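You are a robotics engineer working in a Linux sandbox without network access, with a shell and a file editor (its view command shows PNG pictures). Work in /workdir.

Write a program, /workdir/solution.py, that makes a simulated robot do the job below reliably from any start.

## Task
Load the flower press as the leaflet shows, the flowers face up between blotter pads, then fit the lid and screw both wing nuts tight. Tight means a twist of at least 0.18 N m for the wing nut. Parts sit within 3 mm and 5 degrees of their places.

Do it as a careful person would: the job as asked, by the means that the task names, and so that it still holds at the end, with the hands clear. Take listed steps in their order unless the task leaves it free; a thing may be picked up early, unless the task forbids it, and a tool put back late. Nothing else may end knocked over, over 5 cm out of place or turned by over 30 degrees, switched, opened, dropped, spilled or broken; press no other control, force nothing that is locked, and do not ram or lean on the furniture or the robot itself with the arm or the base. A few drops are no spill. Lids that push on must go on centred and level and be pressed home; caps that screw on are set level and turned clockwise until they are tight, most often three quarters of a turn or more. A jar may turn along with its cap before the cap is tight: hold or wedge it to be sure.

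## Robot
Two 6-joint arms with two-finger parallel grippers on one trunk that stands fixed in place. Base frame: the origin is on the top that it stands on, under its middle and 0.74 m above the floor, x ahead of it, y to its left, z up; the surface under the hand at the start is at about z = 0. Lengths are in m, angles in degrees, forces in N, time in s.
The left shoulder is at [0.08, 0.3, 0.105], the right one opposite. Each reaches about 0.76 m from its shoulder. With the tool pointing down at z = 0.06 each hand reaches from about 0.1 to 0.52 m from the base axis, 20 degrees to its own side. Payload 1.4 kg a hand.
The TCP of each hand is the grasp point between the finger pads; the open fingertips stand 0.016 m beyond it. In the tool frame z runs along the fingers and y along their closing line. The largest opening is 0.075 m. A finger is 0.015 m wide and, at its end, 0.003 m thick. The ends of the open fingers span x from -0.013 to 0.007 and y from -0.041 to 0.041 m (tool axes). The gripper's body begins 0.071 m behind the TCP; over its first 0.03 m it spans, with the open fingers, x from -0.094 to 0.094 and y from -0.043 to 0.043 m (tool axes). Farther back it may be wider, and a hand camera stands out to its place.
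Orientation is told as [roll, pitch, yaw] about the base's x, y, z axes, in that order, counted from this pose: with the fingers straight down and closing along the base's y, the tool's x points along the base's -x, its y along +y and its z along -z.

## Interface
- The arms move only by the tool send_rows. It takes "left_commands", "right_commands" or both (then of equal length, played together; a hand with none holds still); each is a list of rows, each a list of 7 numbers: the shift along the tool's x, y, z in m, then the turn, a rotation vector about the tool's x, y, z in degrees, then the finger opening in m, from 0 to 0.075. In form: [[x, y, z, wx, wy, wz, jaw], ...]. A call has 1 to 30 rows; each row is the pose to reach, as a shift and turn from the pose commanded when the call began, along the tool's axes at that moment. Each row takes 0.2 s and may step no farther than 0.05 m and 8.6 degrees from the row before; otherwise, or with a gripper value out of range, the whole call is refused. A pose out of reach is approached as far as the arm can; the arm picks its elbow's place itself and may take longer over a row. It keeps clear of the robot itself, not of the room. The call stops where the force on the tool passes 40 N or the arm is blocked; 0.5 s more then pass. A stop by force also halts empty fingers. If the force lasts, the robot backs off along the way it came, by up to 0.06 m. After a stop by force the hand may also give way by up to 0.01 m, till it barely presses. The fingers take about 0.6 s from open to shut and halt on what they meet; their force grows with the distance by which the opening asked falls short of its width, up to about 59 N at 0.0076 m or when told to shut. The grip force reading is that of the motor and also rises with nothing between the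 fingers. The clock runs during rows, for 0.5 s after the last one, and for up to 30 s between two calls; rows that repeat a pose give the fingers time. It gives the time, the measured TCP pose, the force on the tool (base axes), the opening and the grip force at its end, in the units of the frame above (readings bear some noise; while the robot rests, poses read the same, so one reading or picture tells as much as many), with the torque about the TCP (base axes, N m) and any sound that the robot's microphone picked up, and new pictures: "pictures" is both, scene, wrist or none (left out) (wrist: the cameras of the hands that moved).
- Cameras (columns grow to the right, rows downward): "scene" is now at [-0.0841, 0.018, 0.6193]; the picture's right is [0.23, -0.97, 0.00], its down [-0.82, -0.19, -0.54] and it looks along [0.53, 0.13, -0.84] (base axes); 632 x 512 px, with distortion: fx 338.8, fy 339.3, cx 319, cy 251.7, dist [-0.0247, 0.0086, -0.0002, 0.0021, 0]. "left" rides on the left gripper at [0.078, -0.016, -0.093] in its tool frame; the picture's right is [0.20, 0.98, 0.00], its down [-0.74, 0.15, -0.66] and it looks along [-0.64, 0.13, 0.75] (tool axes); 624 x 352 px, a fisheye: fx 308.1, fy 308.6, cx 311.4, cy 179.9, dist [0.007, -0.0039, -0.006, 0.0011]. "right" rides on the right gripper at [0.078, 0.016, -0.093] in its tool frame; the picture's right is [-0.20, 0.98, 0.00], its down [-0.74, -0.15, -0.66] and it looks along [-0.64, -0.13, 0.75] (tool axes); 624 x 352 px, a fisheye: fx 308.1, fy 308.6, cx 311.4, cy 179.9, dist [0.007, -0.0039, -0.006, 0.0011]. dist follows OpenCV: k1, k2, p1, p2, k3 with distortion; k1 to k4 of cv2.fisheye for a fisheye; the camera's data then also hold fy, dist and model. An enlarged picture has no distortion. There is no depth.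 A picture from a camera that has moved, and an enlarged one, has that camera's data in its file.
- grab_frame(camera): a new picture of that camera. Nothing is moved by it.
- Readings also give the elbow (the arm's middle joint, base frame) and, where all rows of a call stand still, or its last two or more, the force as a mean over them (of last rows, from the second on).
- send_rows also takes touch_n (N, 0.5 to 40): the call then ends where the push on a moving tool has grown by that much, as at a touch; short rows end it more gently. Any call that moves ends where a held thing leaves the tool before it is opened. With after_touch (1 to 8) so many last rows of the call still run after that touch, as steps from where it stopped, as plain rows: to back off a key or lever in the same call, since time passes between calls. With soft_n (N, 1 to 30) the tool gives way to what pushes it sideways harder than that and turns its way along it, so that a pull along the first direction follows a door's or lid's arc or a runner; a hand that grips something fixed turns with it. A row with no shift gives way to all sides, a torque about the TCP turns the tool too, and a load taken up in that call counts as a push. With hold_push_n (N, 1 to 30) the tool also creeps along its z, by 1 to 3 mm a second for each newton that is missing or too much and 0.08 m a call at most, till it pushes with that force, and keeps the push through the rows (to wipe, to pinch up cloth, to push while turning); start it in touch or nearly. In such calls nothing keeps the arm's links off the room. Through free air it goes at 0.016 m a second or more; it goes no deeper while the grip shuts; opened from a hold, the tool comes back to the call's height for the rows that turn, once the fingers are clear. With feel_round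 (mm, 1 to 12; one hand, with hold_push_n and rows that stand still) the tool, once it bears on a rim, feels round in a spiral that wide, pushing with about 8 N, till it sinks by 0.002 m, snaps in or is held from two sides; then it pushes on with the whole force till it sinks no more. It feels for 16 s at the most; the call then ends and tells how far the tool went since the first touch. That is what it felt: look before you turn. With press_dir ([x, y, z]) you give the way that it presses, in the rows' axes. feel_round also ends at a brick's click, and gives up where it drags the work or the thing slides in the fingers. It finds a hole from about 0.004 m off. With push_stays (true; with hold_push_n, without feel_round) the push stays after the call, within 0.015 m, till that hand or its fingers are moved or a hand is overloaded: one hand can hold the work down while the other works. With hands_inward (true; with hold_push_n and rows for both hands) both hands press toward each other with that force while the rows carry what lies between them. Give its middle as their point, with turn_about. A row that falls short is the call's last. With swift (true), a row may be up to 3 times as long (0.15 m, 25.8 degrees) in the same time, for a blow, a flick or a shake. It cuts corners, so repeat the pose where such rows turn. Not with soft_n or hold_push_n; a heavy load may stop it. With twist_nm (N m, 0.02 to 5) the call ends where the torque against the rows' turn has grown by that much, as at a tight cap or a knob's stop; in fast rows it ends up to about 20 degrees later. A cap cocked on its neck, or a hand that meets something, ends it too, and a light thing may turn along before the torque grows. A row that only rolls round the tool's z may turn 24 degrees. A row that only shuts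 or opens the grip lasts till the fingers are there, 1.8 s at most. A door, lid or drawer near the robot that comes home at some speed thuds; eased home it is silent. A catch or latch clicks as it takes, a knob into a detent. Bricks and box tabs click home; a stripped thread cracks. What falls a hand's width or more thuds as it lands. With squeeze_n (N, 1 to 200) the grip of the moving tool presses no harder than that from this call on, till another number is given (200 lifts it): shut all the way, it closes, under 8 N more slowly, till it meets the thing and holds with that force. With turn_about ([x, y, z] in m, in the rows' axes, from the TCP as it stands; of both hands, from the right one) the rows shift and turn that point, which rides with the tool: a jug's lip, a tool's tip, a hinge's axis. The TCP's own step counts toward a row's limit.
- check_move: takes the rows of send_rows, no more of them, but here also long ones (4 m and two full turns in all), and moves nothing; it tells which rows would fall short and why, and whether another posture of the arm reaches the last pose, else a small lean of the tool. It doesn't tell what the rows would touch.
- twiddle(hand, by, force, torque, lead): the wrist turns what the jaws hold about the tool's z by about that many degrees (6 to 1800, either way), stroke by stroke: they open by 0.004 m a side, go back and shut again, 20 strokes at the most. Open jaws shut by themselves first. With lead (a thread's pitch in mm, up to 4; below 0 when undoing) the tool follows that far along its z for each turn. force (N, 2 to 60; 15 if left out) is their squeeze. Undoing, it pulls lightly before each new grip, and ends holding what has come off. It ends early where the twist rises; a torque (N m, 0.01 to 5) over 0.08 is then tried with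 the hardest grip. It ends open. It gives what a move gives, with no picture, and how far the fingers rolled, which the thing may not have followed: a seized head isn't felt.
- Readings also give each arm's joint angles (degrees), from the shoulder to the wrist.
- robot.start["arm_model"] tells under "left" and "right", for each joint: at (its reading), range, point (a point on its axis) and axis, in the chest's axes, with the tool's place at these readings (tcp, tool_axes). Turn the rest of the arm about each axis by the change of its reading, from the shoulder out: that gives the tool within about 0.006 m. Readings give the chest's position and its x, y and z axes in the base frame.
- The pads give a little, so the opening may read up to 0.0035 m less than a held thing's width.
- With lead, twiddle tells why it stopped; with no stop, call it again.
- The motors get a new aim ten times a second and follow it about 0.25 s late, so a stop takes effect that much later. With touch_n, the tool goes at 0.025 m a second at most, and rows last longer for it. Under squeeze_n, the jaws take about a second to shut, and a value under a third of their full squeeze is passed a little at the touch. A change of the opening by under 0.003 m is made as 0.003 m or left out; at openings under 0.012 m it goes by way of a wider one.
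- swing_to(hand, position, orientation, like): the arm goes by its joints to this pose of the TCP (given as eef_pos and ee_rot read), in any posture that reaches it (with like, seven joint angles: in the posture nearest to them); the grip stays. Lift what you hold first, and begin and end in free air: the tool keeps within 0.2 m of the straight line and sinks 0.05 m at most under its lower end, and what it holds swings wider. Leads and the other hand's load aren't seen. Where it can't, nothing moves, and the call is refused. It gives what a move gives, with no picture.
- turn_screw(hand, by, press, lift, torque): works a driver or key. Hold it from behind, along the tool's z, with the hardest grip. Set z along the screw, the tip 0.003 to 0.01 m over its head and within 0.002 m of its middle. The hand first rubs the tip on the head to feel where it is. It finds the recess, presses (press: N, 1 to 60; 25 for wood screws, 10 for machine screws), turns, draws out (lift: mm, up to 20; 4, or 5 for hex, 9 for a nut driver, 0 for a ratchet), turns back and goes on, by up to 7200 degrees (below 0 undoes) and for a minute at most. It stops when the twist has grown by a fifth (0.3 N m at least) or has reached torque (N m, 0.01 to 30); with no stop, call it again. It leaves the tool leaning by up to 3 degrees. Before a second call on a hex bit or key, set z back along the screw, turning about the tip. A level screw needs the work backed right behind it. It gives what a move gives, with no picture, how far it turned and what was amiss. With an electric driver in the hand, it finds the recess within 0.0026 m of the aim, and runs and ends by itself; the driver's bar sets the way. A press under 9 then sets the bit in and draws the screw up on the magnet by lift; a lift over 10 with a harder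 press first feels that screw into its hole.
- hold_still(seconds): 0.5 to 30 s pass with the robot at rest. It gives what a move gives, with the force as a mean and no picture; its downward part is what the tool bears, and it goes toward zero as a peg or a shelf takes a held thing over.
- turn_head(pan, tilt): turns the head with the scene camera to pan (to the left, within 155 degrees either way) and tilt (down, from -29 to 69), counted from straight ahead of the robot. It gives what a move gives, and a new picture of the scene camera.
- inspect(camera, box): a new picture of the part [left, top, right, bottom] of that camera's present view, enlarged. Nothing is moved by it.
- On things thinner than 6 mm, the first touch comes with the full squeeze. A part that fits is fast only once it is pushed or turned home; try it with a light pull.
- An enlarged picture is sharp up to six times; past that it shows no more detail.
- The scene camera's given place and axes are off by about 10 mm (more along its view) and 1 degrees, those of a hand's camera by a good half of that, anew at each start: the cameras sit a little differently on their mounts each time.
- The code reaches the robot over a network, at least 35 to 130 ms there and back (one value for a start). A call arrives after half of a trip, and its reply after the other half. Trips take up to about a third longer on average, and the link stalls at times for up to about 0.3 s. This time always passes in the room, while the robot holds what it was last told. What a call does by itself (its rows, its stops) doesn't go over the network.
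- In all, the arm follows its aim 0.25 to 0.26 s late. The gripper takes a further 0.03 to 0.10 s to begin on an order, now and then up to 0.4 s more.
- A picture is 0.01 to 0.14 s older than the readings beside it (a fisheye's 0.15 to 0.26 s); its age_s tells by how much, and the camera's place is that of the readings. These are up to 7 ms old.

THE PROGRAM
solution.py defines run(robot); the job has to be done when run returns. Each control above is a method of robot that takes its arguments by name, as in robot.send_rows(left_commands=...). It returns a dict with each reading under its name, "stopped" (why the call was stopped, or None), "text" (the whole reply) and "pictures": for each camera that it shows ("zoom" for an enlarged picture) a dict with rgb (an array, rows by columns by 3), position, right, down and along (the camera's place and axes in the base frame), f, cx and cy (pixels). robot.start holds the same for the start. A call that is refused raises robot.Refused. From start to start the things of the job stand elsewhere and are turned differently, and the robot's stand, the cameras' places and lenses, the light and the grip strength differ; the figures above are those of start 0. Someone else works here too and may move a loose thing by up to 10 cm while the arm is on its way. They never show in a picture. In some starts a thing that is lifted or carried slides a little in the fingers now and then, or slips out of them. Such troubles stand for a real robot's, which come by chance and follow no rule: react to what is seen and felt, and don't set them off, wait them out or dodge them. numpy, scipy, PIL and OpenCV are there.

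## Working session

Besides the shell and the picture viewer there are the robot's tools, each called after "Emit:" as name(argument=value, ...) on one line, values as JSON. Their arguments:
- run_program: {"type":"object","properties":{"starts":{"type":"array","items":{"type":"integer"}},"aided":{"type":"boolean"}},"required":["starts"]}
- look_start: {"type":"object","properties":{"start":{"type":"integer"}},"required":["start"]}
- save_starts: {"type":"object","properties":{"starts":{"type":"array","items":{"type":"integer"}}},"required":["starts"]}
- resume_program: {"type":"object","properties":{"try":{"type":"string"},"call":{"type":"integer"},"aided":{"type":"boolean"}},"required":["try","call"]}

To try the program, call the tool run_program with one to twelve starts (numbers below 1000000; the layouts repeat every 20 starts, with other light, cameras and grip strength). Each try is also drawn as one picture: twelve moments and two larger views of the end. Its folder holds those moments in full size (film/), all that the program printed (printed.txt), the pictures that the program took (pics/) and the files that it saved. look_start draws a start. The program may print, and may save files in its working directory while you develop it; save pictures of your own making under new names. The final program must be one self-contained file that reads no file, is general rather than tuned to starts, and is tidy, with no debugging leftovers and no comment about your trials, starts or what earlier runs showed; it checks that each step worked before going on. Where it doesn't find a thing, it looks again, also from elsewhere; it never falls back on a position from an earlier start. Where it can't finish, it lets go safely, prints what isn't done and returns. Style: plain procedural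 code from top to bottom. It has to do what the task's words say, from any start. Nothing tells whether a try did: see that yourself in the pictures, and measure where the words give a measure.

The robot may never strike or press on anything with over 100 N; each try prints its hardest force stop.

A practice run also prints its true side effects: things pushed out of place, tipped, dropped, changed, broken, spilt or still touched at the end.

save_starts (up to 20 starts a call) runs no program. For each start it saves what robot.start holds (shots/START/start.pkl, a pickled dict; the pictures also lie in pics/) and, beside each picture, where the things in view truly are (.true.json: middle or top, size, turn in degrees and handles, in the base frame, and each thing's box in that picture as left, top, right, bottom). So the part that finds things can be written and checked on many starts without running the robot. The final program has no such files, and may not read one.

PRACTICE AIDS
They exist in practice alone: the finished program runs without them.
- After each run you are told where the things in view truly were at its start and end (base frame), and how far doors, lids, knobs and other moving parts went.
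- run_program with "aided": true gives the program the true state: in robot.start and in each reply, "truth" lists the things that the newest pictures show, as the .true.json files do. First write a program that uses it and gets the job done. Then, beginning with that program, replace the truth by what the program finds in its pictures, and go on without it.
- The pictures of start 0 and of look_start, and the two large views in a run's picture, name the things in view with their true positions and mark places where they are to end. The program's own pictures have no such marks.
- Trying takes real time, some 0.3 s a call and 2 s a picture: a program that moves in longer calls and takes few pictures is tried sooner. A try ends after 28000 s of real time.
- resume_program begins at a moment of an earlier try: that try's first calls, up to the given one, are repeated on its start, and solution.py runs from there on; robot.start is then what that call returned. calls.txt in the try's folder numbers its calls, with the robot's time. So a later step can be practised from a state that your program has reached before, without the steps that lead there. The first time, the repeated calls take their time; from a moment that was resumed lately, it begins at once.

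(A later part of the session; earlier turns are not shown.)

```bash
cd /workdir; cat src/80_nuts.py
```

```text
# ---------------------------------------------------------------- wing nuts

PITCH, BOLT_END_R, CHAMFER, CLEARANCE = 0.001, 0.002, 0.0018, 0.00045
NUT_LEAN, FLAT = 12 * DEG, 22.5 * DEG
NUT_TILTS = np.array([0, 90, 121]) * DEG
NUT_LOOSE = (0.006, 0.006, 0.003, 5 * DEG, 5 * DEG, 15 * DEG)
STANDING = (0.006, 0.006, 0.0003, 1 * DEG, 1 * DEG, 15 * DEG)
NUT_HELD = (0.002, 0.002, 0.001, 4 * DEG, 4 * DEG, 4 * DEG)
THREADED = (0.004, 0.004, 0.0005, 1 * DEG, 1 * DEG, 15 * DEG)
STIFFNESS = 80.0
BEARERS = np.array([False, True, True, False, False, False])
# The wrist's reading at the twist asked for, its own friction included.
TIGHT = 0.18 + 0.12


def nut_view(arm, place):
    return hand_view(arm, box_corners(0.03, 0.03, -0.015, 0.022) + place)


def see_nut(view, T, spread, **options):
    fit = fit_nut(view, T, spread, **options)
    keep("nut", view, T0=T, T=fit.T)
    dbg("nut %.2f %.2f" % (fit.cover, fit.snug), mm(gap(fit.T, T)), mm(fit.T[:3, 3]), "yaw %.0f" % (heading(fit.T) / DEG))
    if fit.cover < 0.8 or fit.snug < 0.6:
        raise Mishap("the nut is not where it was")
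    return fit.T


def see_loose_nut(arm, place):
    """Fits a nut that stands, or lies on its side, near a place."""
    view, floors = nut_view(arm, place), (BOARD_TOP, 0.0)
    near = spots(view, "brass", place, (0.025, 0.025), place[2] + 0.007, 0.009, 0.2)
    T = see_nut(view, pose(p=np.r_[near[0].p[:2], place[2]] if near else place), NUT_LOOSE, floors=floors, tilts=NUT_TILTS)
    z = min(floors, key=lambda z: abs(z - T[2, 3]))
    if T[2, 2] > np.cos(5 * DEG) and abs(z - T[2, 3]) < 0.004:
        T = see_nut(view, level(*T[:2, 3], z, heading(T)), STANDING)
    return T


def is_lying(T):
    return T[2, 2] < 0.7


def nut_grip(arm, nut, T):
    """The way in which a hand takes a nut: best by its hub; a lying one by its wing tips, with a far lean."""
    if is_lying(T):
        place, back = apply(T, 0.0145 * UP), np.arctan2(-T[1, 2], -T[0, 2])
        tip_z = apply(T, np.vstack(nut_parts()))[:, 2].min() + 0.0008
        ways = [(back, SCOOP_LEAN, 0), (back + np.pi, -0.85 * SCOOP_LEAN, 0.5)]
    else:
        place, tip_z = T[:3, 3], T[2, 3] + 0.0015
        ways = [(heading(T) + quarter * 90 * DEG, lean, 2 * (quarter % 2) + 3 * abs(lean - NUT_LEAN))
                for quarter in range(4) for lean in np.arange(0, 25, 4) * DEG]
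    points, options = obstacles(nut), []
    for yaw, lean, cost in ways:
        grip = hand_over(place, tip_z, yaw, lean)
        cost += 0.1 * abs(wrap(yaw - azimuth(arm, place))) + 2 * (arm is job.right) + 0.6 * failures_at(place, arm.name)
        options.append(Bag(T=grip, arm=arm, cost=cost + crowding(arm, grip, NUT_JAW, points)))
    return first_in_reach(arm, options, 4 * DEG)


def take_nut(nut):
    """Picks up a nut; gives the hand that holds it and its pose in that hand."""
    T, arm = level(*nut.p[:2], BOARD_TOP, azimuth(job.left, nut.p)), None
    for looks in range(5):
        grip = min(filter(None, (nut_grip(hand, nut, T) for hand in job.arms)), key=lambda grip: grip.cost, default=None)
        if grip is None:
            raise Mishap("the nut lies out of reach")
        if grip.arm is arm and (looks == 4 or np.linalg.norm(gap(grip.T, tool(arm))[3:]) < 12 * DEG):
            break
        arm = grip.arm
        park(job.right if arm is job.left else job.left)
        travel(arm, above(arm, grip.T, 0.03), None if apart(tool(arm)[:3, 3], nut.p) > 0.05 else 0.08,
               exact=True, jaw=NUT_JAW)
        T = see_loose_nut(arm, np.r_[T[:2, 3], BOARD_TOP])
    dbg("grip", arm.name, "cost %.1f lean %.0f" % (grip.cost, tilt(grip.T) / DEG))
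    approach(arm, grip.T, 0.0008, 0.014)
    grip_nut(arm)
    job.things = [thing for thing in job.things if thing is not nut]
    return arm, nut_in_hand(arm, T)


def grip_nut(arm):
    width = set_jaw(arm, 0.0, squeeze_n=200)
    dbg("width", width)
    if min(abs(width - 2 * HUB_R + 0.001), abs(width - 0.0322)) > 0.0025:
        raise Mishap("the nut was not gripped")


def nut_in_hand(arm, T):
    """The pose in the hand of a nut that the fingers have centred."""
    hold = inverse(tool(arm)) @ T
    hold[1, 3] = 0
    return hold


def turned(T, place, angle):
    """The pose turned about the upright through a place."""
    R = spin(angle * UP)
    return pose(R @ T[:3, :3], place + R @ (T[:3, 3] - place))


def arc(T, place, angle, drift=np.zeros(3), step=7 * DEG):
    """Poses that turn the tool about the upright through a place, which drifts meanwhile."""
    count = int(abs(angle) / step) + 1
    return [nudged(turned(T, place, share * angle), np.r_[share * drift, 0, 0, 0])
            for share in np.arange(1, count + 1) / count]


def see_bolt(view, tip):
    """Where the tip of a bolt truly is, by its steel against the lid; None if it does not show."""
    away = unit((tip - view.T[:3, 3]) * [1, 1, 0])
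    end = oval((0, 0, 0), BOLT_END_R, BOLT_END_R, 30, RED_ENDS, True)
    edges = [straight(-0.007 * UP, -0.002 * UP, side * np.cross(away, UP), RED_ENDS, 0.0005, -BOLT_R) for side in (-1, 1)]
    fit = fit_shape(view, pose(p=tip), np.vstack(edges + [end[unit(end[:, :3]) @ away > 0.6]]),
                    (0.003, 0.003, 1e-5, 1e-3, 1e-3, 1e-3), WIDE_SEARCH)
    dbg("bolt %.2f" % fit.share, fit.count, mm(fit.T[:3, 3] - tip))
    return fit.T[:3, 3] if fit.share > 0.6 and fit.count > 17 else None


def sinking(offset):
    """How far a nut that is off the middle of a bolt sinks before it rests on the chamfer."""
    return CHAMFER * np.clip(1 - (offset - CLEARANCE) / (BOLT_R - BOLT_END_R), 0, 1)


def set_nut_on(side, hold):
    """Lowers the held nut on to a bolt till it finds the thread; gives its pose in the hand.

    The depth at which a try ends tells how far off it was, and so where to aim next.
    """
    arm, tip = job.left, bolt_tip(side)

    def over(place, turn):
        T = pose(p=place + 0.0012 * UP) @ inverse(hold)
        return turned(T, place, azimuth(arm, tip) + turn - facing(T))

    turn = next((turn for turn in np.arange(90, 0, -10) * DEG
                 if reach(arm, raised(over(tip, turn), 0.014), 4 * DEG) is not None), 0)
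    travel(arm, above(arm, over(tip, turn), 0.013), step=0.025, exact=True)
    shifts = ground_grid((0, 0), 0.0025, 0.0025, 0, 0.0001)
    belief, low, off = np.exp(-0.5 * (shifts ** 2).sum(-1) / 0.0006 ** 2), None, np.zeros(3)
    for _ in range(12):
        view = nut_view(arm, (tool(arm) @ hold)[:3, 3])
        hold, seen = inverse(tool(arm)) @ see_nut(view, tool(arm) @ hold, NUT_HELD), see_bolt(view, tip)
        if seen is None and low is None:
            raise Mishap("the bolt is not where it was")
        if seen is None and off[2] < -0.7 * CHAMFER:
            # The bolt has come up with the nut, which had caught the thread after all.
            move(arm, [low], 0.003)
            return hold
        tip = tip if seen is None else seen
        aim = tip + shifts.reshape(-1, 3)[cv2.GaussianBlur(belief, (0, 0), 3).argmax()]
        approach(arm, over(aim, turn), 0.0004, 0.009, hold[:3, 3], 0.005)
        move(arm, [raised(tool(arm), -0.007)], 0.002)
        low = tool(arm)
        dbg("sunk", mm((low @ hold)[:3, 3] - tip), "aim", mm(aim - tip), arm.reply["left_contact_force"])
        fit = fit_nut(nut_view(arm, tip), low @ hold, NUT_HELD)
        hold = inverse(low) @ fit.T if fit.cover > 0.8 else hold
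        off = (low @ hold)[:3, 3] - tip
        dbg("   seen %.2f" % fit.cover, mm(off))
        if off[2] < -CHAMFER - 0.0004 and arm.width > 0.008:
            return hold
        offset = np.linalg.norm((shifts - off)[..., :2], axis=-1)
        belief *= 0.05 + np.exp(-0.5 * ((off[2] + sinking(offset)) / 0.0006) ** 2)
        belief *= 0.1 + ramp(offset, 0.0002, 0.0007)
        move(arm, [raised(low, 0.008), above(arm, over(tip, turn), 0.013)], 0.004, exact=True)
    raise Mishap("the nut would not go on to its bolt")


def start_nut(side):
    """Fetches a nut and starts it on a bolt, or first stands it where the left hand can take its hub."""
    nut = find_thing("nut")
    try:
        arm, hold = take_nut(nut)
        if is_lying(tool(arm) @ hold):
            tip_over(arm, -1.3 * SCOOP_LEAN * np.sign(lean_of(tool(arm))), 0.016)
        elif arm is job.right or arm.width > 0.02:
            twist, way = heading(tool(arm) @ hold) - facing(tool(arm)), azimuth(job.left, next(free_places())[0])
            put_aside(arm, lambda yaw: abs(wrap(yaw + twist - way, np.pi)))
        else:
            hold = set_nut_on(side, hold)
            T = tool(arm) @ hold
            job.nuts_on[side] = Bag(T=T, home=T[:3, 3], z=T[2, 3], grip_z=0.002, stiff=False, tight=False, missed=0)
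            return hold
    except Mishap as mishap:
        dbg("MISHAP", mishap)
        job.failures += [(nut.p, arm.name) for arm in job.arms if not arm.parked]
        job.things = [thing for thing in job.things if thing is not nut]
        for arm in job.arms:
            if not arm.parked:
                put_aside(arm)
    return None


def bearing_down(arm, force):
    """By how much shoulder and elbow must be commanded on for the hand to press down with a force."""
    T, places, axes = chain(arm, posture(arm))
    torque = -force * BEARERS * jacobian(T[:3, 3], places, axes)[2]
    return torque / STIFFNESS + lag_along(arm, np.sign(torque))


def turn_nut(nut, hold):
    """Turns the held nut clockwise as far as the arm can, or till it is tight, and lets it go.

    Near the lid the hand bears down, so that the press does not turn along.
    """
    arm, close = job.left, nut.z < job.top + (0.003 if nut.stiff else 0.0012)
    T, place = tool(arm), (tool(arm) @ hold)[:3, 3]
    angle = max(wrap(facing(T) - azimuth(arm, place)) + 90 * DEG, 25 * DEG)
    while angle > 0 and reach(arm, turned(T, place, -angle), 3 * DEG) is None:
        angle -= 3 * DEG
    drift = np.r_[(nut.home - place)[:2], -0.0005 - PITCH * angle / (2 * np.pi)]
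    path = [posture_for(arm, goal) for goal in arc(T, place, -angle, drift, (5 if close else 7) * DEG)]
    commands, motor, _ = commands_for(arm, path)
    if close:
        down = arm.motor + bearing_down(arm, 7)
        commands = [np.where(BEARERS, down + q - posture(arm), command) for q, command in zip(path, commands)]
        play(arm, [down] * 2)
    free = send(arm, commands + [commands[-1]] * 2 + [motor + lag_along(arm, 0)], twist_nm=0.09)
    dbg("turned", free, "%.0f" % (angle / DEG), "z %.1f" % (nut.z * 1000), arm.width, arm.reply["left_contact_force"], arm.reply["left_wrist_torque"], mm(apply(tool(arm), (0, 0, TIP))))
    nut.stiff = not free
    if nut.stiff:
        arm.command = read_pose(arm.reply, arm.name)
        nut.tight = close and wind_up(hold)
    nut.z -= PITCH * ((facing(T) - facing(tool(arm)) + 0.5) % (2 * np.pi) - 0.5) / (2 * np.pi)
    nut.T = level(*(tool(arm) @ hold)[:2, 3], nut.z, heading(tool(arm) @ hold))
    set_jaw(arm, WING_JAW)
    get_in_step(arm)


def wind_up(hold):
    """Bears down and winds the wrist up against the held nut in small steps; tells whether it got tight."""
    arm = job.left
    T, place, q0 = tool(arm), (tool(arm) @ hold)[:3, 3], posture(arm)
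    down, lead, twists = arm.motor + bearing_down(arm, 8), 3.5 * DEG, [0.0, 0.0]
    play(arm, [down] * 3)
    while len(twists) < 16 and twists[-1] < TIGHT + 0.14 and min(twists[-2:]) < TIGHT + 0.03:
        q = reach(arm, turned(T, place, wrap(facing(tool(arm)) - facing(T)) - lead), 1.5 * DEG)
        if q is None:
            break
        play(arm, [down + q - q0] * 4)
        dbg("   push %.1f" % (lead / DEG), "yaw %.1f" % (facing(tool(arm)) / DEG), arm.width, arm.reply["left_contact_force"], arm.reply["left_wrist_torque"], mm(apply(tool(arm), (0, 0, TIP))))
        twists.append(arm.reply["left_wrist_torque"][2])
        lead = min(lead + 0.5 * DEG, 5.5 * DEG)
    play(arm, [arm.motor + lag_along(arm, 0)] * 2)
    return twists[-1] >= TIGHT + 0.14 or min(twists[-2:]) >= TIGHT + 0.03


def grip_for_stroke(nut):
    """The pose, on two flats of the nut's eight-sided hub, from which the hand can turn farthest clockwise."""
    arm, place = job.left, nut.T[:3, 3]
    way, tip_z = azimuth(arm, place), max(nut.z, job.top - 0.0015) + nut.grip_z
    turns = wrap(heading(nut.T) + np.array([-FLAT, FLAT]) - way - 15 * DEG, np.pi) + 15 * DEG
    for turn in sorted(turns, reverse=True):
        grip = hand_over(place, tip_z, way + turn, NUT_LEAN)
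        if reach(arm, raised(grip, 0.003), 2.5 * DEG) is not None:
            return grip
    raise Mishap("the nut lies out of reach")


def grip_on_bolt(nut):
    """Turns the open hand back round a nut and grips its hub; gives the nut's pose in the hand."""
    arm, tips = job.left, pose(p=(0, 0, TIP))
    for looks in range(5):
        place, grip = nut.T[:3, 3], grip_for_stroke(nut)
        miss = np.abs(gap(grip @ tips, tool(arm) @ tips))
        dbg("   miss", mm(miss), "turn %.0f" % (wrap(facing(grip) - azimuth(arm, place)) / DEG))
        if looks and np.all(miss < np.array([0.002, 0.002, 0.001, 0.05, 0.05, 0.12]) * (0.8 + 0.2 * looks)):
            break
        back = wrap(facing(tool(arm)) - azimuth(arm, place)) - wrap(facing(grip) - azimuth(arm, place))
        move(arm, in_reach(arm, arc(raised(grip, 0.003), place, back))[::-1] + [grip], exact=True, jaw=WING_JAW)
        nut.T = see_nut(nut_view(arm, place), level(*place[:2], nut.z, heading(nut.T)), THREADED, floors=[nut.z])
    try:
        grip_nut(arm)
    except Mishap:
        nut.grip_z = max(0.0, nut.grip_z - 0.0008)
        raise
    return nut_in_hand(arm, nut.T)


def go_to_nut(side):
    """Brings the open hand down round a nut that sits on its bolt."""
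    arm, nut, tip = job.left, job.nuts_on[side], bolt_tip(side)
    travel(arm, hand_over(tip, nut.z + 0.022, azimuth(arm, tip), NUT_LEAN), exact=True, jaw=WING_JAW)
    try:
        nut.T = see_nut(nut_view(arm, tip), level(*tip[:2], nut.z, 0), THREADED, floors=[nut.z])
    except Mishap:
        nut.missed += 1
        if nut.missed > 1:
            del job.nuts_on[side]
        raise
    nut.home, nut.missed = nut.T[:3, 3], 0
    move(arm, [hand_over(nut.home, nut.z + 0.007, azimuth(arm, tip), NUT_LEAN)], 0.008)


def leave_nut(place):
    """Lifts the open hand off a nut, facing outward, as it reaches highest so."""
    arm = job.left
    T = raised(tool(arm), 0.005)
    way = arc(T, place, wrap(azimuth(arm, place) - facing(T)))
    move(arm, in_reach(arm, way) + way_up(arm, way[-1], job.travel_z))


def screw_down(side, z):
    """Works the nut of one bolt down to a height, or till it is tight; fetches it first if need be."""
    for attempt in attempts(10, "a wing nut could not be screwed down"):
        try:
            if attempt:
                look_at_press()
            if side in job.nuts_on:
                go_to_nut(side)
            else:
                job.wanted["nut"] = 2 - len(job.nuts_on)
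                hold = start_nut(side)
                if hold is None:
                    continue
                turn_nut(job.nuts_on[side], hold)
            nut = job.nuts_on[side]
            for _ in attempts(40, "a wing nut is stuck on its bolt"):
                if nut.tight or nut.z < z:
                    return leave_nut(nut.T[:3, 3])
                turn_nut(nut, grip_on_bolt(nut))
        except Mishap as mishap:
            dbg("MISHAP", mishap)
            if job.left.jaw == 0:
                set_jaw(job.left, WING_JAW)
            back_off(job.left)


def lid_slope():
    """Looks at the press; gives by how much the lid stands higher at one bolt than at the other."""
    fit = fit_top(look_at_press(), "lid")
    dbg("lid %.2f" % fit.share, mm(gap(fit.T, raised(job.press, job.stack))), "slope %.2f" % (2000 * BOLT_X * fit.T[2, 0]))
    return 2 * BOLT_X * fit.T[2, 0] * (fit.share > 0.6)


def add_nuts():
    """Screws both nuts down by turns, so that the lid stays level on the flowers, till both are tight."""
    job.travel_z, nuts, slopes = 0.14, job.nuts_on, []
    for side in (1, -1):
        slopes.append(lid_slope())
        screw_down(side, max(job.top, stack_top()) + 0.003)
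    for _ in attempts(40, "a wing nut turns on without getting tight"):
        slopes.append(lid_slope())
        rise, loose = slopes[-1] - np.median(slopes[:5]), [end for end in nuts if not nuts[end].tight]
        highest = max(loose, key=lambda end: nuts[end].z)
        if abs(rise) < 0.001 and nuts[highest].z > job.top + 0.001:
            side = highest
        else:
            side = max(loose, key=lambda end: end * rise + 0.001 * (end != side))
        dbg("ROUND", side, "rise %.2f" % (rise * 1000))
        screw_down(side, nuts[side].z - 0.0003)
        if all(nut.tight for nut in nuts.values()):
            return
```

```bash
cd /workdir; cat src/30_cam.py src/45_small.py; cat tmp/sol_037.py | tail -60
```

```text
# ---------------------------------------------------------------- pictures

def camera_pose(picture):
    return pose(squared([picture["right"], picture["down"], picture["along"]]), picture["position"])


def project(view, points):
    """The pixels at which points of the base frame show."""
    lens = view.lens
    x, y, z = np.moveaxis((np.asarray(points, float) - view.T[:3, 3]) @ view.T[:3, :3], -1, 0)
    if lens.get("model") == "fisheye":
        radius = np.hypot(x, y) + 1e-12
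        angle = np.minimum(np.arctan2(radius, z), 1.5)
        scale = angle * np.polyval([*lens["dist"][::-1], 1], angle ** 2) / radius
        u, v = x * scale, y * scale
    else:
        u, v = x / np.maximum(z, 1e-3), y / np.maximum(z, 1e-3)
        if "dist" in lens:
            k1, k2, p1, p2, k3 = lens["dist"]
            r2 = np.minimum(u * u + v * v, 4)
            scale = 1 + r2 * (k1 + r2 * (k2 + r2 * k3))
            u, v = (u * scale + 2 * p1 * u * v + p2 * (r2 + 2 * u * u),
                    v * scale + p1 * (r2 + 2 * v * v) + 2 * p2 * u * v)
    return np.stack([lens["cx"] + lens["f"] * u, lens["cy"] + lens.get("fy", lens["f"]) * v], -1).clip(-3e3, 3e3)


def sample(image, pixels, outside=0.0):
    grid = pixels.reshape(len(pixels), -1, 2).astype(np.float32)
    values = cv2.remap(image, grid[..., 0], grid[..., 1], cv2.INTER_LINEAR,
                       borderMode=cv2.BORDER_CONSTANT, borderValue=(outside,) * 4)
    return values.reshape(pixels.shape[:-1] + image.shape[2:])


def lens_of(picture):
    return {"size": np.shape(picture["rgb"])[:2], **{k: v for k, v in picture.items() if k != "rgb"}}


def make_view(picture, T, tint):
    """A picture with its camera's pose, and two hue maps that count from the board's colour."""
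    rgb = np.asarray(picture["rgb"], np.float32) + 4
    log = np.log(rgb)
    tint = (0, 0) if tint is None else tint
    view = Bag(lens=lens_of(picture), T=T, rgb=rgb,
               red=log[..., 0] - log[..., 1] - np.float32(tint[0]),
               yellow=log[..., 1] - log[..., 2] - np.float32(tint[1]),
               light=rgb.mean(2), clear=np.ones(rgb.shape[:2], np.float32))
    view.clear[:3] = view.clear[-3:] = view.clear[:, :3] = view.clear[:, -3:] = 0
    return view


def hide(view, corners, margin=3):
    """Marks the part of the picture that a convex body covers."""
    corners = np.asarray(corners)
    share = np.linspace(0, 1, 5)[:, None, None, None]
    points = (corners[:, None] * share + corners[None] * (1 - share)).reshape(-1, 3)
    hull = cv2.convexHull(project(view, points).round().astype(np.int32))
    view.clear = view.clear.copy()
    cv2.fillConvexPoly(view.clear, hull, 0)
    cv2.polylines(view.clear, [hull], True, 0, 2 * margin + 1)


def finger_parts(width):
    """Convex pieces of both fingers, in the tool's frame."""
    rings = np.array([(16, -5.2, 5.5, 0, 3.2), (-3, -20, 5.5, 0, 6), (-24, -34.5, 6.5, 1, 12),
                      (-47.5, -45.5, 7, 3, 22), (-77.5, -25, 9, 6, 29)]) / 1000
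    return [np.array([(x, side * (width / 2 + y), z) for z, back, front, inner, outer in rings[k:k + 2]
                      for x in (back, front) for y in (inner, outer)]) for side in (-1, 1) for k in range(4)]


def hand_view(arm, points=None):
    """What the hand's camera sees now; enlarged round the points if there are any."""
    camera = tool(arm) @ arm.eye
    if points is not None:
        picture = job.robot.inspect(camera=arm.name, box=zoom_box(arm.lens, camera, points))["pictures"]["zoom"]
    else:
        picture = (arm.reply.get("pictures") or job.robot.grab_frame(camera=arm.name)["pictures"])[arm.name]
    view = make_view(picture, camera, arm.tint)
    for part in finger_parts(arm.width):
        hide(view, apply(tool(arm), part), 2 + round(picture["f"] / 300) if arm.tips else 18)
    return view


def zoom_box(lens, camera, points):
    pixels = project(Bag(lens=lens, T=camera), points)
    height, width = lens["size"]
    low, high = pixels.min(0).clip(0, [width - 20, height - 20]), pixels.max(0).clip(20, [width, height])
    return [int(low[0]), int(low[1]), int(high[0]), int(high[1])]


def scene_view(points):
    """An enlarged picture from the scene camera that takes in these points."""
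    camera = nudged(job.scene_given, job.scene_errors)
    picture = job.robot.inspect(camera="scene", box=zoom_box(job.scene_lens, camera, points))["pictures"]["zoom"]
    view = make_view(picture, camera, job.scene_tint)
    for arm in job.arms:
        T, places, _ = chain(arm, posture(arm))
        spine = [arm.points[0] * [1, 1, 0], *places[1:5], T[:3, 3] - 0.06 * T[:3, 2]]
        for a, b in zip(spine, spine[1:]):
            hide(view, np.vstack([box_corners(0.03, 0.03, -0.03, 0.03) + end for end in (a, b)]))
        for part in finger_parts(arm.width) + [box_corners(0.1, 0.045, -0.11, -0.07)]:
            hide(view, apply(T, part))
    return view


def box_corners(half_x, half_y, low, high):
    return np.array([(x, y, z) for x in (-half_x, half_x) for y in (-half_y, half_y) for z in (low, high)])


def ground_grid(centre, half_x, half_y, z, cell):
    xs, ys = np.arange(-half_x, half_x + 1e-9, cell), np.arange(-half_y, half_y + 1e-9, cell)
    return np.stack(np.broadcast_arrays(centre[0] + xs[:, None], centre[1] + ys[None], z), -1)


def ramp(values, low, high):
    return np.clip((values - low) / (high - low), 0, 1).astype(np.float32)


def likeness(view, kind):
    """From 0 to 1, how much each pixel has the colour of this kind of thing."""
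    red, yellow = (cv2.GaussianBlur(channel, (0, 0), 0.8) for channel in (view.red, view.yellow))
    if kind == "pad":
        return ramp(red + 0.5 * yellow, -0.09, -0.19) * ramp(yellow, -0.6, -0.45)
    if kind in ("base", "lid"):
        return ramp(red, 0.07, 0.15) * ramp(yellow, -0.15, -0.02) * ramp(yellow - red, 0.4, 0.2)
    if kind == "board":
        return ramp(np.abs(red), 0.08, 0.04) * ramp(np.abs(yellow), 0.14, 0.08)
    if kind == "green":
        return ramp(red, -0.19, -0.3) * ramp(yellow, -0.2, -0.05)
    if kind == "brass":
        return ramp(yellow - 0.5 * red, 0.15, 0.35)
    rosy = ramp(red - 0.45 * yellow, 0.16, 0.3) * ramp(yellow, -0.12, -0.28)
    if kind == "purple":
        return rosy * ramp(red + 0.4 * yellow, 0.07, 0.01)
    if kind == "pink":
        return rosy * ramp(red + 0.4 * yellow, 0.01, 0.07)
    return ramp(yellow - red, 0.18, 0.42)


# ---------------------------------------------------------------- flowers and nuts in pictures

def ring(radius, z, count=48):
    angle = np.arange(count) * 2 * np.pi / count
    return np.c_[radius * np.cos(angle), radius * np.sin(angle), np.full(count, z)]


def flower_cloud(rings=FLOWER_RINGS):
    """A flower's petals, or its upturned back, as a convex cloud of points from the middle of its underside."""
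    return np.vstack([ring(radius, z) for radius, z in rings])


def nut_parts():
    """A nut's hub and wings as convex clouds of points, from the middle of its underside."""
    corners = np.array(WING)
    outline = np.vstack([np.linspace(a, b, 4, endpoint=False) for a, b in zip(corners, np.roll(corners, -1, 0))])
    wings = [np.array([(side * x, y, z) for x, z in outline for y in (-WING_HALF, WING_HALF)]) for side in (-1, 1)]
    return [np.vstack([ring(HUB_R, 0), ring(HUB_R, HUB_H)])] + wings


def signed_distance(mask):
    """Pixels from the mask's edge, below zero inside."""
    mask = mask.astype(np.uint8)
    inside, outside = (cv2.distanceTransform(m, cv2.DIST_L2, cv2.DIST_MASK_PRECISE) for m in (mask, 1 - mask))
    return cv2.GaussianBlur(np.where(mask, 0.5 - inside, outside - 0.5).astype(np.float32), (0, 0), 1)


def grown(mask, pixels):
    """The mask grown by a round margin; shrunk if that is below zero."""
    if pixels < 0:
        return ~grown(~mask, -pixels)
    return cv2.distanceTransform((~mask).astype(np.uint8), cv2.DIST_L2, cv2.DIST_MASK_PRECISE) <= pixels


def pixels_per_mm(view, place):
    return 0.001 * view.lens["f"] / np.linalg.norm(place - view.T[:3, 3])


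def covered(view, parts, T):
    """The pixels that a shape covers."""
    mask = np.zeros(view.clear.shape, np.uint8)
    for part in parts:
        hull = cv2.convexHull((project(view, apply(T, part)) * 16).astype(np.int32))
        cv2.fillConvexPoly(mask, hull, 1, shift=4)
    return mask > 0


def silhouette(view, parts, T):
    """The points of a shape that lie on its outline and are in plain view."""
    pixels = [project(view, apply(T, part)) for part in parts]
    hulls = [cv2.convexHull(p.astype(np.float32)) for p in pixels]
    points, pixels = np.vstack(parts), np.vstack(pixels)
    depth = np.max([[cv2.pointPolygonTest(hull, (float(u), float(v)), True) for u, v in pixels] for hull in hulls], 0)
    return points[(depth < 0.05) & (sample(view.clear, pixels[:, None])[:, 0] > 0.99)]


def fit_outline(view, mask, parts, T, spread, anchor=None):
    """Fits a shape's pose to a mask; an anchor is a point of the shape and the pixel where it shows."""
    per_mm = pixels_per_mm(view, T[:3, 3])
    distance, spread, x = signed_distance(mask) / per_mm, np.asarray(spread, float), np.zeros(6)

    def beyond(x, points):
        pixels = project(view, apply(nudged(T, x * spread), points))
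        return map_coordinates(distance, pixels.T[::-1], order=1, mode="nearest")

    def misses(x, points, scale):
        miss = beyond(x, points) / scale
        extra = [] if anchor is None else (project(view, apply(nudged(T, x * spread), anchor[0])) - anchor[1]) / per_mm
        return np.r_[0.7 * miss / (1 + miss ** 2) ** 0.4, 4 * np.array(extra), x]

    for scale in (2.0, 1.0, 0.5, 0.35):
        points = silhouette(view, parts, nudged(T, x * spread))
        if len(points) < 10:
            return Bag(T=T, cover=0.0, snug=0.0)
        x = least_squares(misses, x, args=(points, scale), method="lm", xtol=1e-3).x
    shape = covered(view, parts, nudged(T, x * spread)) & (view.clear > 0)
    return Bag(T=nudged(T, x * spread), cover=(shape & mask).sum() / max(1, shape.sum()),
               snug=np.mean(np.abs(beyond(x, points)) < 0.8))


def patch_near(view, kind, place, radius, low, high):
    """The patch of a colour that lies in an upright cylinder, without threads and specks."""
    region = covered(view, [np.vstack([ring(radius, low), ring(radius, high)])], pose(p=place))
    mask = (likeness(view, kind) > 0.5) & region & (view.clear > 0)
    if kind in LAYERS:
        mask |= (likeness(view, "green") > 0.5) & region & (view.clear > 0)
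    thread = 0.35 * pixels_per_mm(view, place)
    mask = grown(grown(mask, -thread), thread) & mask
    count, labels = cv2.connectedComponents(mask.astype(np.uint8))
    core = covered(view, [ring(0.55 * radius, (low + high) / 2)], pose(p=place))
    inner = np.bincount(labels[core & mask], minlength=count)
    return (inner > 0.1 * inner.max())[labels]


def filled(mask):
    """The mask without its holes."""
    contours = cv2.findContours(mask.astype(np.uint8), cv2.RETR_EXTERNAL, cv2.CHAIN_APPROX_SIMPLE)[0]
    return cv2.drawContours(np.zeros(mask.shape, np.uint8), contours, -1, 1, -1) > 0


def find_heart(view, colour, T, squash, mask):
    """The pixel at the middle of a flower's heart, a smooth disc of another hue; None if it does not show."""
    per_mm, middle = pixels_per_mm(view, T[:3, 3]), project(view, apply(T, HEART_Z * UP))
    half = int(9 * per_mm)
    light = np.log(cv2.GaussianBlur(view.light, (0, 0), max(0.8, 0.2 * per_mm)))
    rough = np.minimum(np.hypot(*np.gradient(light)) * per_mm, 0.3)
    hue = view.red - 0.3 * view.yellow if colour == "yellow" else 0.3 * view.yellow

    def disc(scale):
        kernel = np.zeros((2 * half + 1,) * 2, np.uint8)
        outline = project(view, apply(T, ring(scale * HEART_R, HEART_Z) @ squash)) - middle + half
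        return cv2.fillConvexPoly(kernel, (16 * outline).astype(np.int32), 1, shift=4).astype(np.float32)

    def mean(image, kernel):
        return cv2.filter2D(image * view.clear, -1, kernel) / (cv2.filter2D(view.clear, -1, kernel) + 1)

    inner, rim, outer = disc(0.8), disc(1.2) - disc(0.9), disc(1.5) - disc(1.05)
    score = mean(rough, rim) - 2 * mean(rough, inner) + mean(hue, disc(1.0)) - mean(hue, outer)
    score *= covered(view, [ring(0.011, HEART_Z)], T) & grown(mask, -4 * per_mm)
    shown = cv2.filter2D(view.clear, -1, disc(1.0) / disc(1.0).sum())
    row, column = np.unravel_index((score * (shown > 0.3)).argmax(), score.shape)
    return np.array([column, row], float) if score[row, column] > 0.07 and shown[row, column] > 0.85 else None


def fit_flower(view, colour, T, spread, squash=np.eye(3)):
    """Fits a flower by the tips of its petals and by its heart, or by its green back if it lies face down."""
    per_mm = pixels_per_mm(view, T[:3, 3])
    mask = patch_near(view, colour, T[:3, 3], FLOWER_R + 0.008, -0.004, 0.009)
    if mask.sum() < 150 * per_mm ** 2:
        return Bag(T=T, cover=0.0, snug=0.0, face_down=False, anchored=False)
    back = filled(grown(grown(mask & (likeness(view, "green") > 0.5), -per_mm), per_mm))
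    if back.sum() > 100 * per_mm ** 2:
        middle = ground_point(view, np.argwhere(back).mean(0)[::-1], T[2, 3] + FLOWER_H) - FLOWER_H * UP
        fit = fit_outline(view, back, [flower_cloud(BACK_RINGS) @ squash], pose(T[:3, :3], middle), spread)
        return Bag(**vars(fit), face_down=True, anchored=False)
    mask = filled(grown(grown(mask, 8 * per_mm), -8 * per_mm))
    heart = find_heart(view, colour, T, squash, mask)
    fit = fit_outline(view, mask, [flower_cloud() @ squash], T, spread, None if heart is None else (HEART_Z * UP, heart))
    return Bag(**vars(fit), face_down=False, anchored=heart is not None)


def guess_nut(view, mask, floors, tilts):
    """The pose, on one of these floors and with one of these tilts, in which a nut best fills the mask."""
    parts, pixel, guesses = nut_parts(), np.argwhere(mask).mean(0)[::-1], []
    for tipped in tilts:
        for yaw in np.arange(0, 360 if tipped else 180, 10) * DEG:
            R = spin(yaw * UP) @ spin([tipped, 0, 0])
            middle, lowest = R @ (0.007 * UP), (np.vstack(parts) @ R.T)[:, 2].min()
            guesses += [pose(R, ground_point(view, pixel, z - lowest + middle[2]) - middle) for z in floors]
    return min(guesses, key=lambda T: (covered(view, parts, T) & (view.clear > 0) ^ mask).sum())


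def fit_nut(view, T, spread, floors=None, tilts=(0,)):
    """Fits a wing nut near a pose. With floors given, only its rough place is taken as known."""
    mask = filled(patch_near(view, "brass", T[:3, 3], 0.026, -0.008, 0.02))
    if floors and mask.any():
        T = guess_nut(view, mask, floors, tilts)
    return fit_outline(view, mask, nut_parts(), T, spread)


def ground_point(view, pixel, z):
    """The point at this height that shows at a pixel of an enlarged picture."""
    lens = view.lens
    ray = view.T[:3, :3] @ ((pixel[0] - lens["cx"]) / lens["f"], (pixel[1] - lens["cy"]) / lens["f"], 1)
    return view.T[:3, 3] + ray * (z - view.T[2, 3]) / ray[2]


def spots(view, kind, centre, half, z, radius, least):
    """Places where a round patch of a colour and size stands out, the plainest first."""
    cell = 0.002
    grid = ground_grid(centre, half[0] + 0.04, half[1] + 0.04, z, cell)
    pixels = project(view, grid)
    image = likeness(view, kind)
    if kind in LAYERS:
        image = np.maximum(image, filled(image > 0.5).astype(np.float32))
    evidence = sample(image * view.clear, pixels)
    if kind == "brass":
        evidence[grown(cv2.blur(evidence, (31, 31)) > 0.7, 22)] = 0
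    reach_ = np.linalg.norm(ground_grid((0, 0), 0.036, 0.036, 0, cell), axis=-1)
    inside, around = reach_ < radius, (reach_ > radius + 0.005) & (reach_ < radius + 0.012)
    score = cv2.filter2D(evidence, -1, (inside / inside.sum() - 1.2 * around / around.sum()).astype(np.float32))
    score[(np.abs(grid[..., :2] - centre[:2]) > half).any(-1)] = 0
    places = []
    while score.max() > least:
        at = np.unravel_index(score.argmax(), score.shape)
        places.append(Bag(p=grid[at], score=float(score[at])))
        score[np.linalg.norm(grid - grid[at], axis=-1) < 0.03] = 0
    return places


import sys; sys.path.insert(0,'/workdir')
from devrun import *
def one(j,n=1): return [[0.]*6+[j]]*n
PROT={0:('film',0.,1),10:('film',0.,1),14:('film',0.,3),15:('film',.035,200),
      7:('long',0,1),8:('long',0,1),3:('long',0,1),11:('freeze',0,1),13:('freeze',0,1),19:('freeze',0,1)}
def main(R):
    name,jaw0,sq=PROT[int(os.getcwd().split('start')[-1])]
    core.get_ready(R)
    data=[]; survey(scene_view); t00=time.time(); LIM=1300
    F=sorted((t for t in job.things if t.kind!='nut'),key=lambda t:apart(t.p,(0.3,-0.08)))[:9]
    for k,f in enumerate(F):
        if time.time()-t00>LIM: break
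        try:
            g=[flower_grip(arm,f,pose(p=f.p-FLOWER_MIDDLE)) for arm in job.arms]
            arm=min(filter(None,g),key=lambda g:g.cost).arm; a=arm.name
            park(job.right if arm is job.left else job.left)
            fit,grip=look_at_flower(arm,f); approach(arm,grip,0.0014,0.014)
            dbg('FLOWER',f.kind,f.p,name,a,'tilt %.0f'%(tilt(fit.T)/DEG)); out=[]; films=[]
            S=lambda rows,**kw: job.robot.send_rows(**{a+'_commands':rows},**kw)
            for rep in range(80):
                if name=='film':
                    seq=[S(one(.0445,2),squeeze_n=200)]
                    seq.append(S([[0,0,0,0,0,0.8*(-1)**rep,jaw0]],squeeze_n=sq)); film=[]
                    for j in range(16):
                        r=job.robot.grab_frame(camera=a); P=r['pictures'][a]
                        film.append((r.get('taken'),P.get('age_s'),P['rgb'][115:245,200:425].copy()))
                    seq.append(job.robot.hold_still(seconds=0.5)); seq.append(S([[0,0,-0.001,0,0,0,jaw0],[0.]*6+[jaw0]])); films.append(film)
                else:
                    seq=[S(one(.0476,1),squeeze_n=200)]
                    seq.append(S(one(0.,6),squeeze_n=sq))
                    jaw=0. if name=='long' else float(seq[-1][a+'_width'])
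                    seq.append(S([[0,0,-0.001,0,0,0,jaw]]*2+[[0.]*6+[jaw]]*2))
                out.append([(r['time'],r[a+'_width'],r[a+'_grasp_force'],bool(r['stopped'])) for r in seq])
                w,fo=out[-1][-1][1:3]
                if min(o[1] for o in out[-1])<(0.0295 if sq<3 else .028) or time.time()-t00>LIM: break
                if jaw0 and len(out)>2 and np.mean([o[-1][2] for o in out[-3:]])<0.45: break
            take_reading(arm,job.robot.send_rows(**{a+'_commands':one(.054)},squeeze_n=200)); arm.jaw=.054
            data.append((name,f.kind,f.p,out,films,a)); arm.in_step=False; arm.command=read_pose(arm.reply,a)
            pickle.dump(data,open('pinch.pkl','wb'))
            back_off(arm)
        except (Mishap,Trouble) as e: dbg('FAIL',e); [back_off(x) for x in job.arms]
    for arm in job.arms: park(arm)
def run(robot): guarded(robot,main)
```

```bash
cd /workdir; grep -h "in hand" runs/035*/dbg.txt | cut -d']' -f2 | awk '{print $3, $4, $5, $6}' | sort -n | head -20; grep -h "in hand" runs/035*/dbg.txt | wc -l; grep -h MISHAP runs/035*/dbg.txt | cut -d']' -f2 | cut -c1-90 | sort | uniq -c | sort -rn; cat tmp/fo.py
```

```text
0.91 0.66 False False
0.94 0.94 False False
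0.95 0.87 False False
0.95 1.00 False False
0.96 0.45 False True
0.97 0.50 False True
0.97 0.79 False True
0.97 0.79 False True
0.97 0.82 False True
0.97 0.86 False True
0.97 0.86 False True
0.97 0.87 False True
0.97 0.87 False True
0.97 0.87 False True
0.97 0.88 False True
0.97 0.89 False True
0.97 0.92 False True
0.97 0.92 False True
0.97 0.93 False False
0.97 0.95 False True
188
      3  MISHAP the flower is no longer where it was
      1  MISHAP the left hand fell short
      1  MISHAP the hand has met something
      1  MISHAP the flower was not gripped
      1  MISHAP stopped in row 6 (left hand): the held thing left the tool; the commanded pose is 
      1  MISHAP stopped in row 4 (right hand): the held thing left the tool; the commanded pose is
      1  MISHAP stopped in row 4 (left hand): the held thing left the tool; the commanded pose is 
      1  MISHAP stopped in row 3 (left hand): the held thing left the tool; the commanded pose is 
      1  MISHAP stopped in row 12 (right hand): the held thing left the tool; the commanded pose i
import pickle,sys,re,glob,numpy as np
def rel(tr,base):
    c,y=np.array(base['centre']),np.radians(base['yaw'])
    if np.sin(y)>0: y+=np.pi
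    R=np.array([[np.cos(y),np.sin(y)],[-np.sin(y),np.cos(y)]]); out={}
    for t in tr:
        p=R@(np.array(t['centre'][:2])-c[:2])*1000; z=t['centre'][2]*1000
        if abs(p[1])<15 and abs(p[0])<70 and z>24:
            if 'head' in t['name']: k=int(round(p[0]/48)); out[(round((z-34)/15)*2+1,k)]=(t['name'][:2],p-(48*k,0))
            elif 'pad' in t['name']: out[(round((z-27)/15)*2,0)]=('P',p)
    return out
d='runs/'+sys.argv[1]
L=pickle.load(open(d+'/log.pkl','rb')); state={}; last=None
for e in L:
    t=e[3].get('truth') if isinstance(e[3],dict) else None
    if not t: continue
    t=t['things'] if isinstance(t,dict) else t
    b=[x for x in t if x['name']=='press base']
    if not b or e[1]!='inspect': continue
    r=rel(t,b[0]); ch=[k for k in r if k not in state or np.abs(r[k][1]-state[k][1]).max()>0.9]
    if ch:
        for k in r: state[k]=r[k]
        print(e[0],'b',(np.array(b[0]['centre'][:2])*1000).astype(int),b[0]['yaw'],' '.join('%s%.0f,%.0f'%(state[k][0],*state[k][1]) for k in sorted(state)))
```

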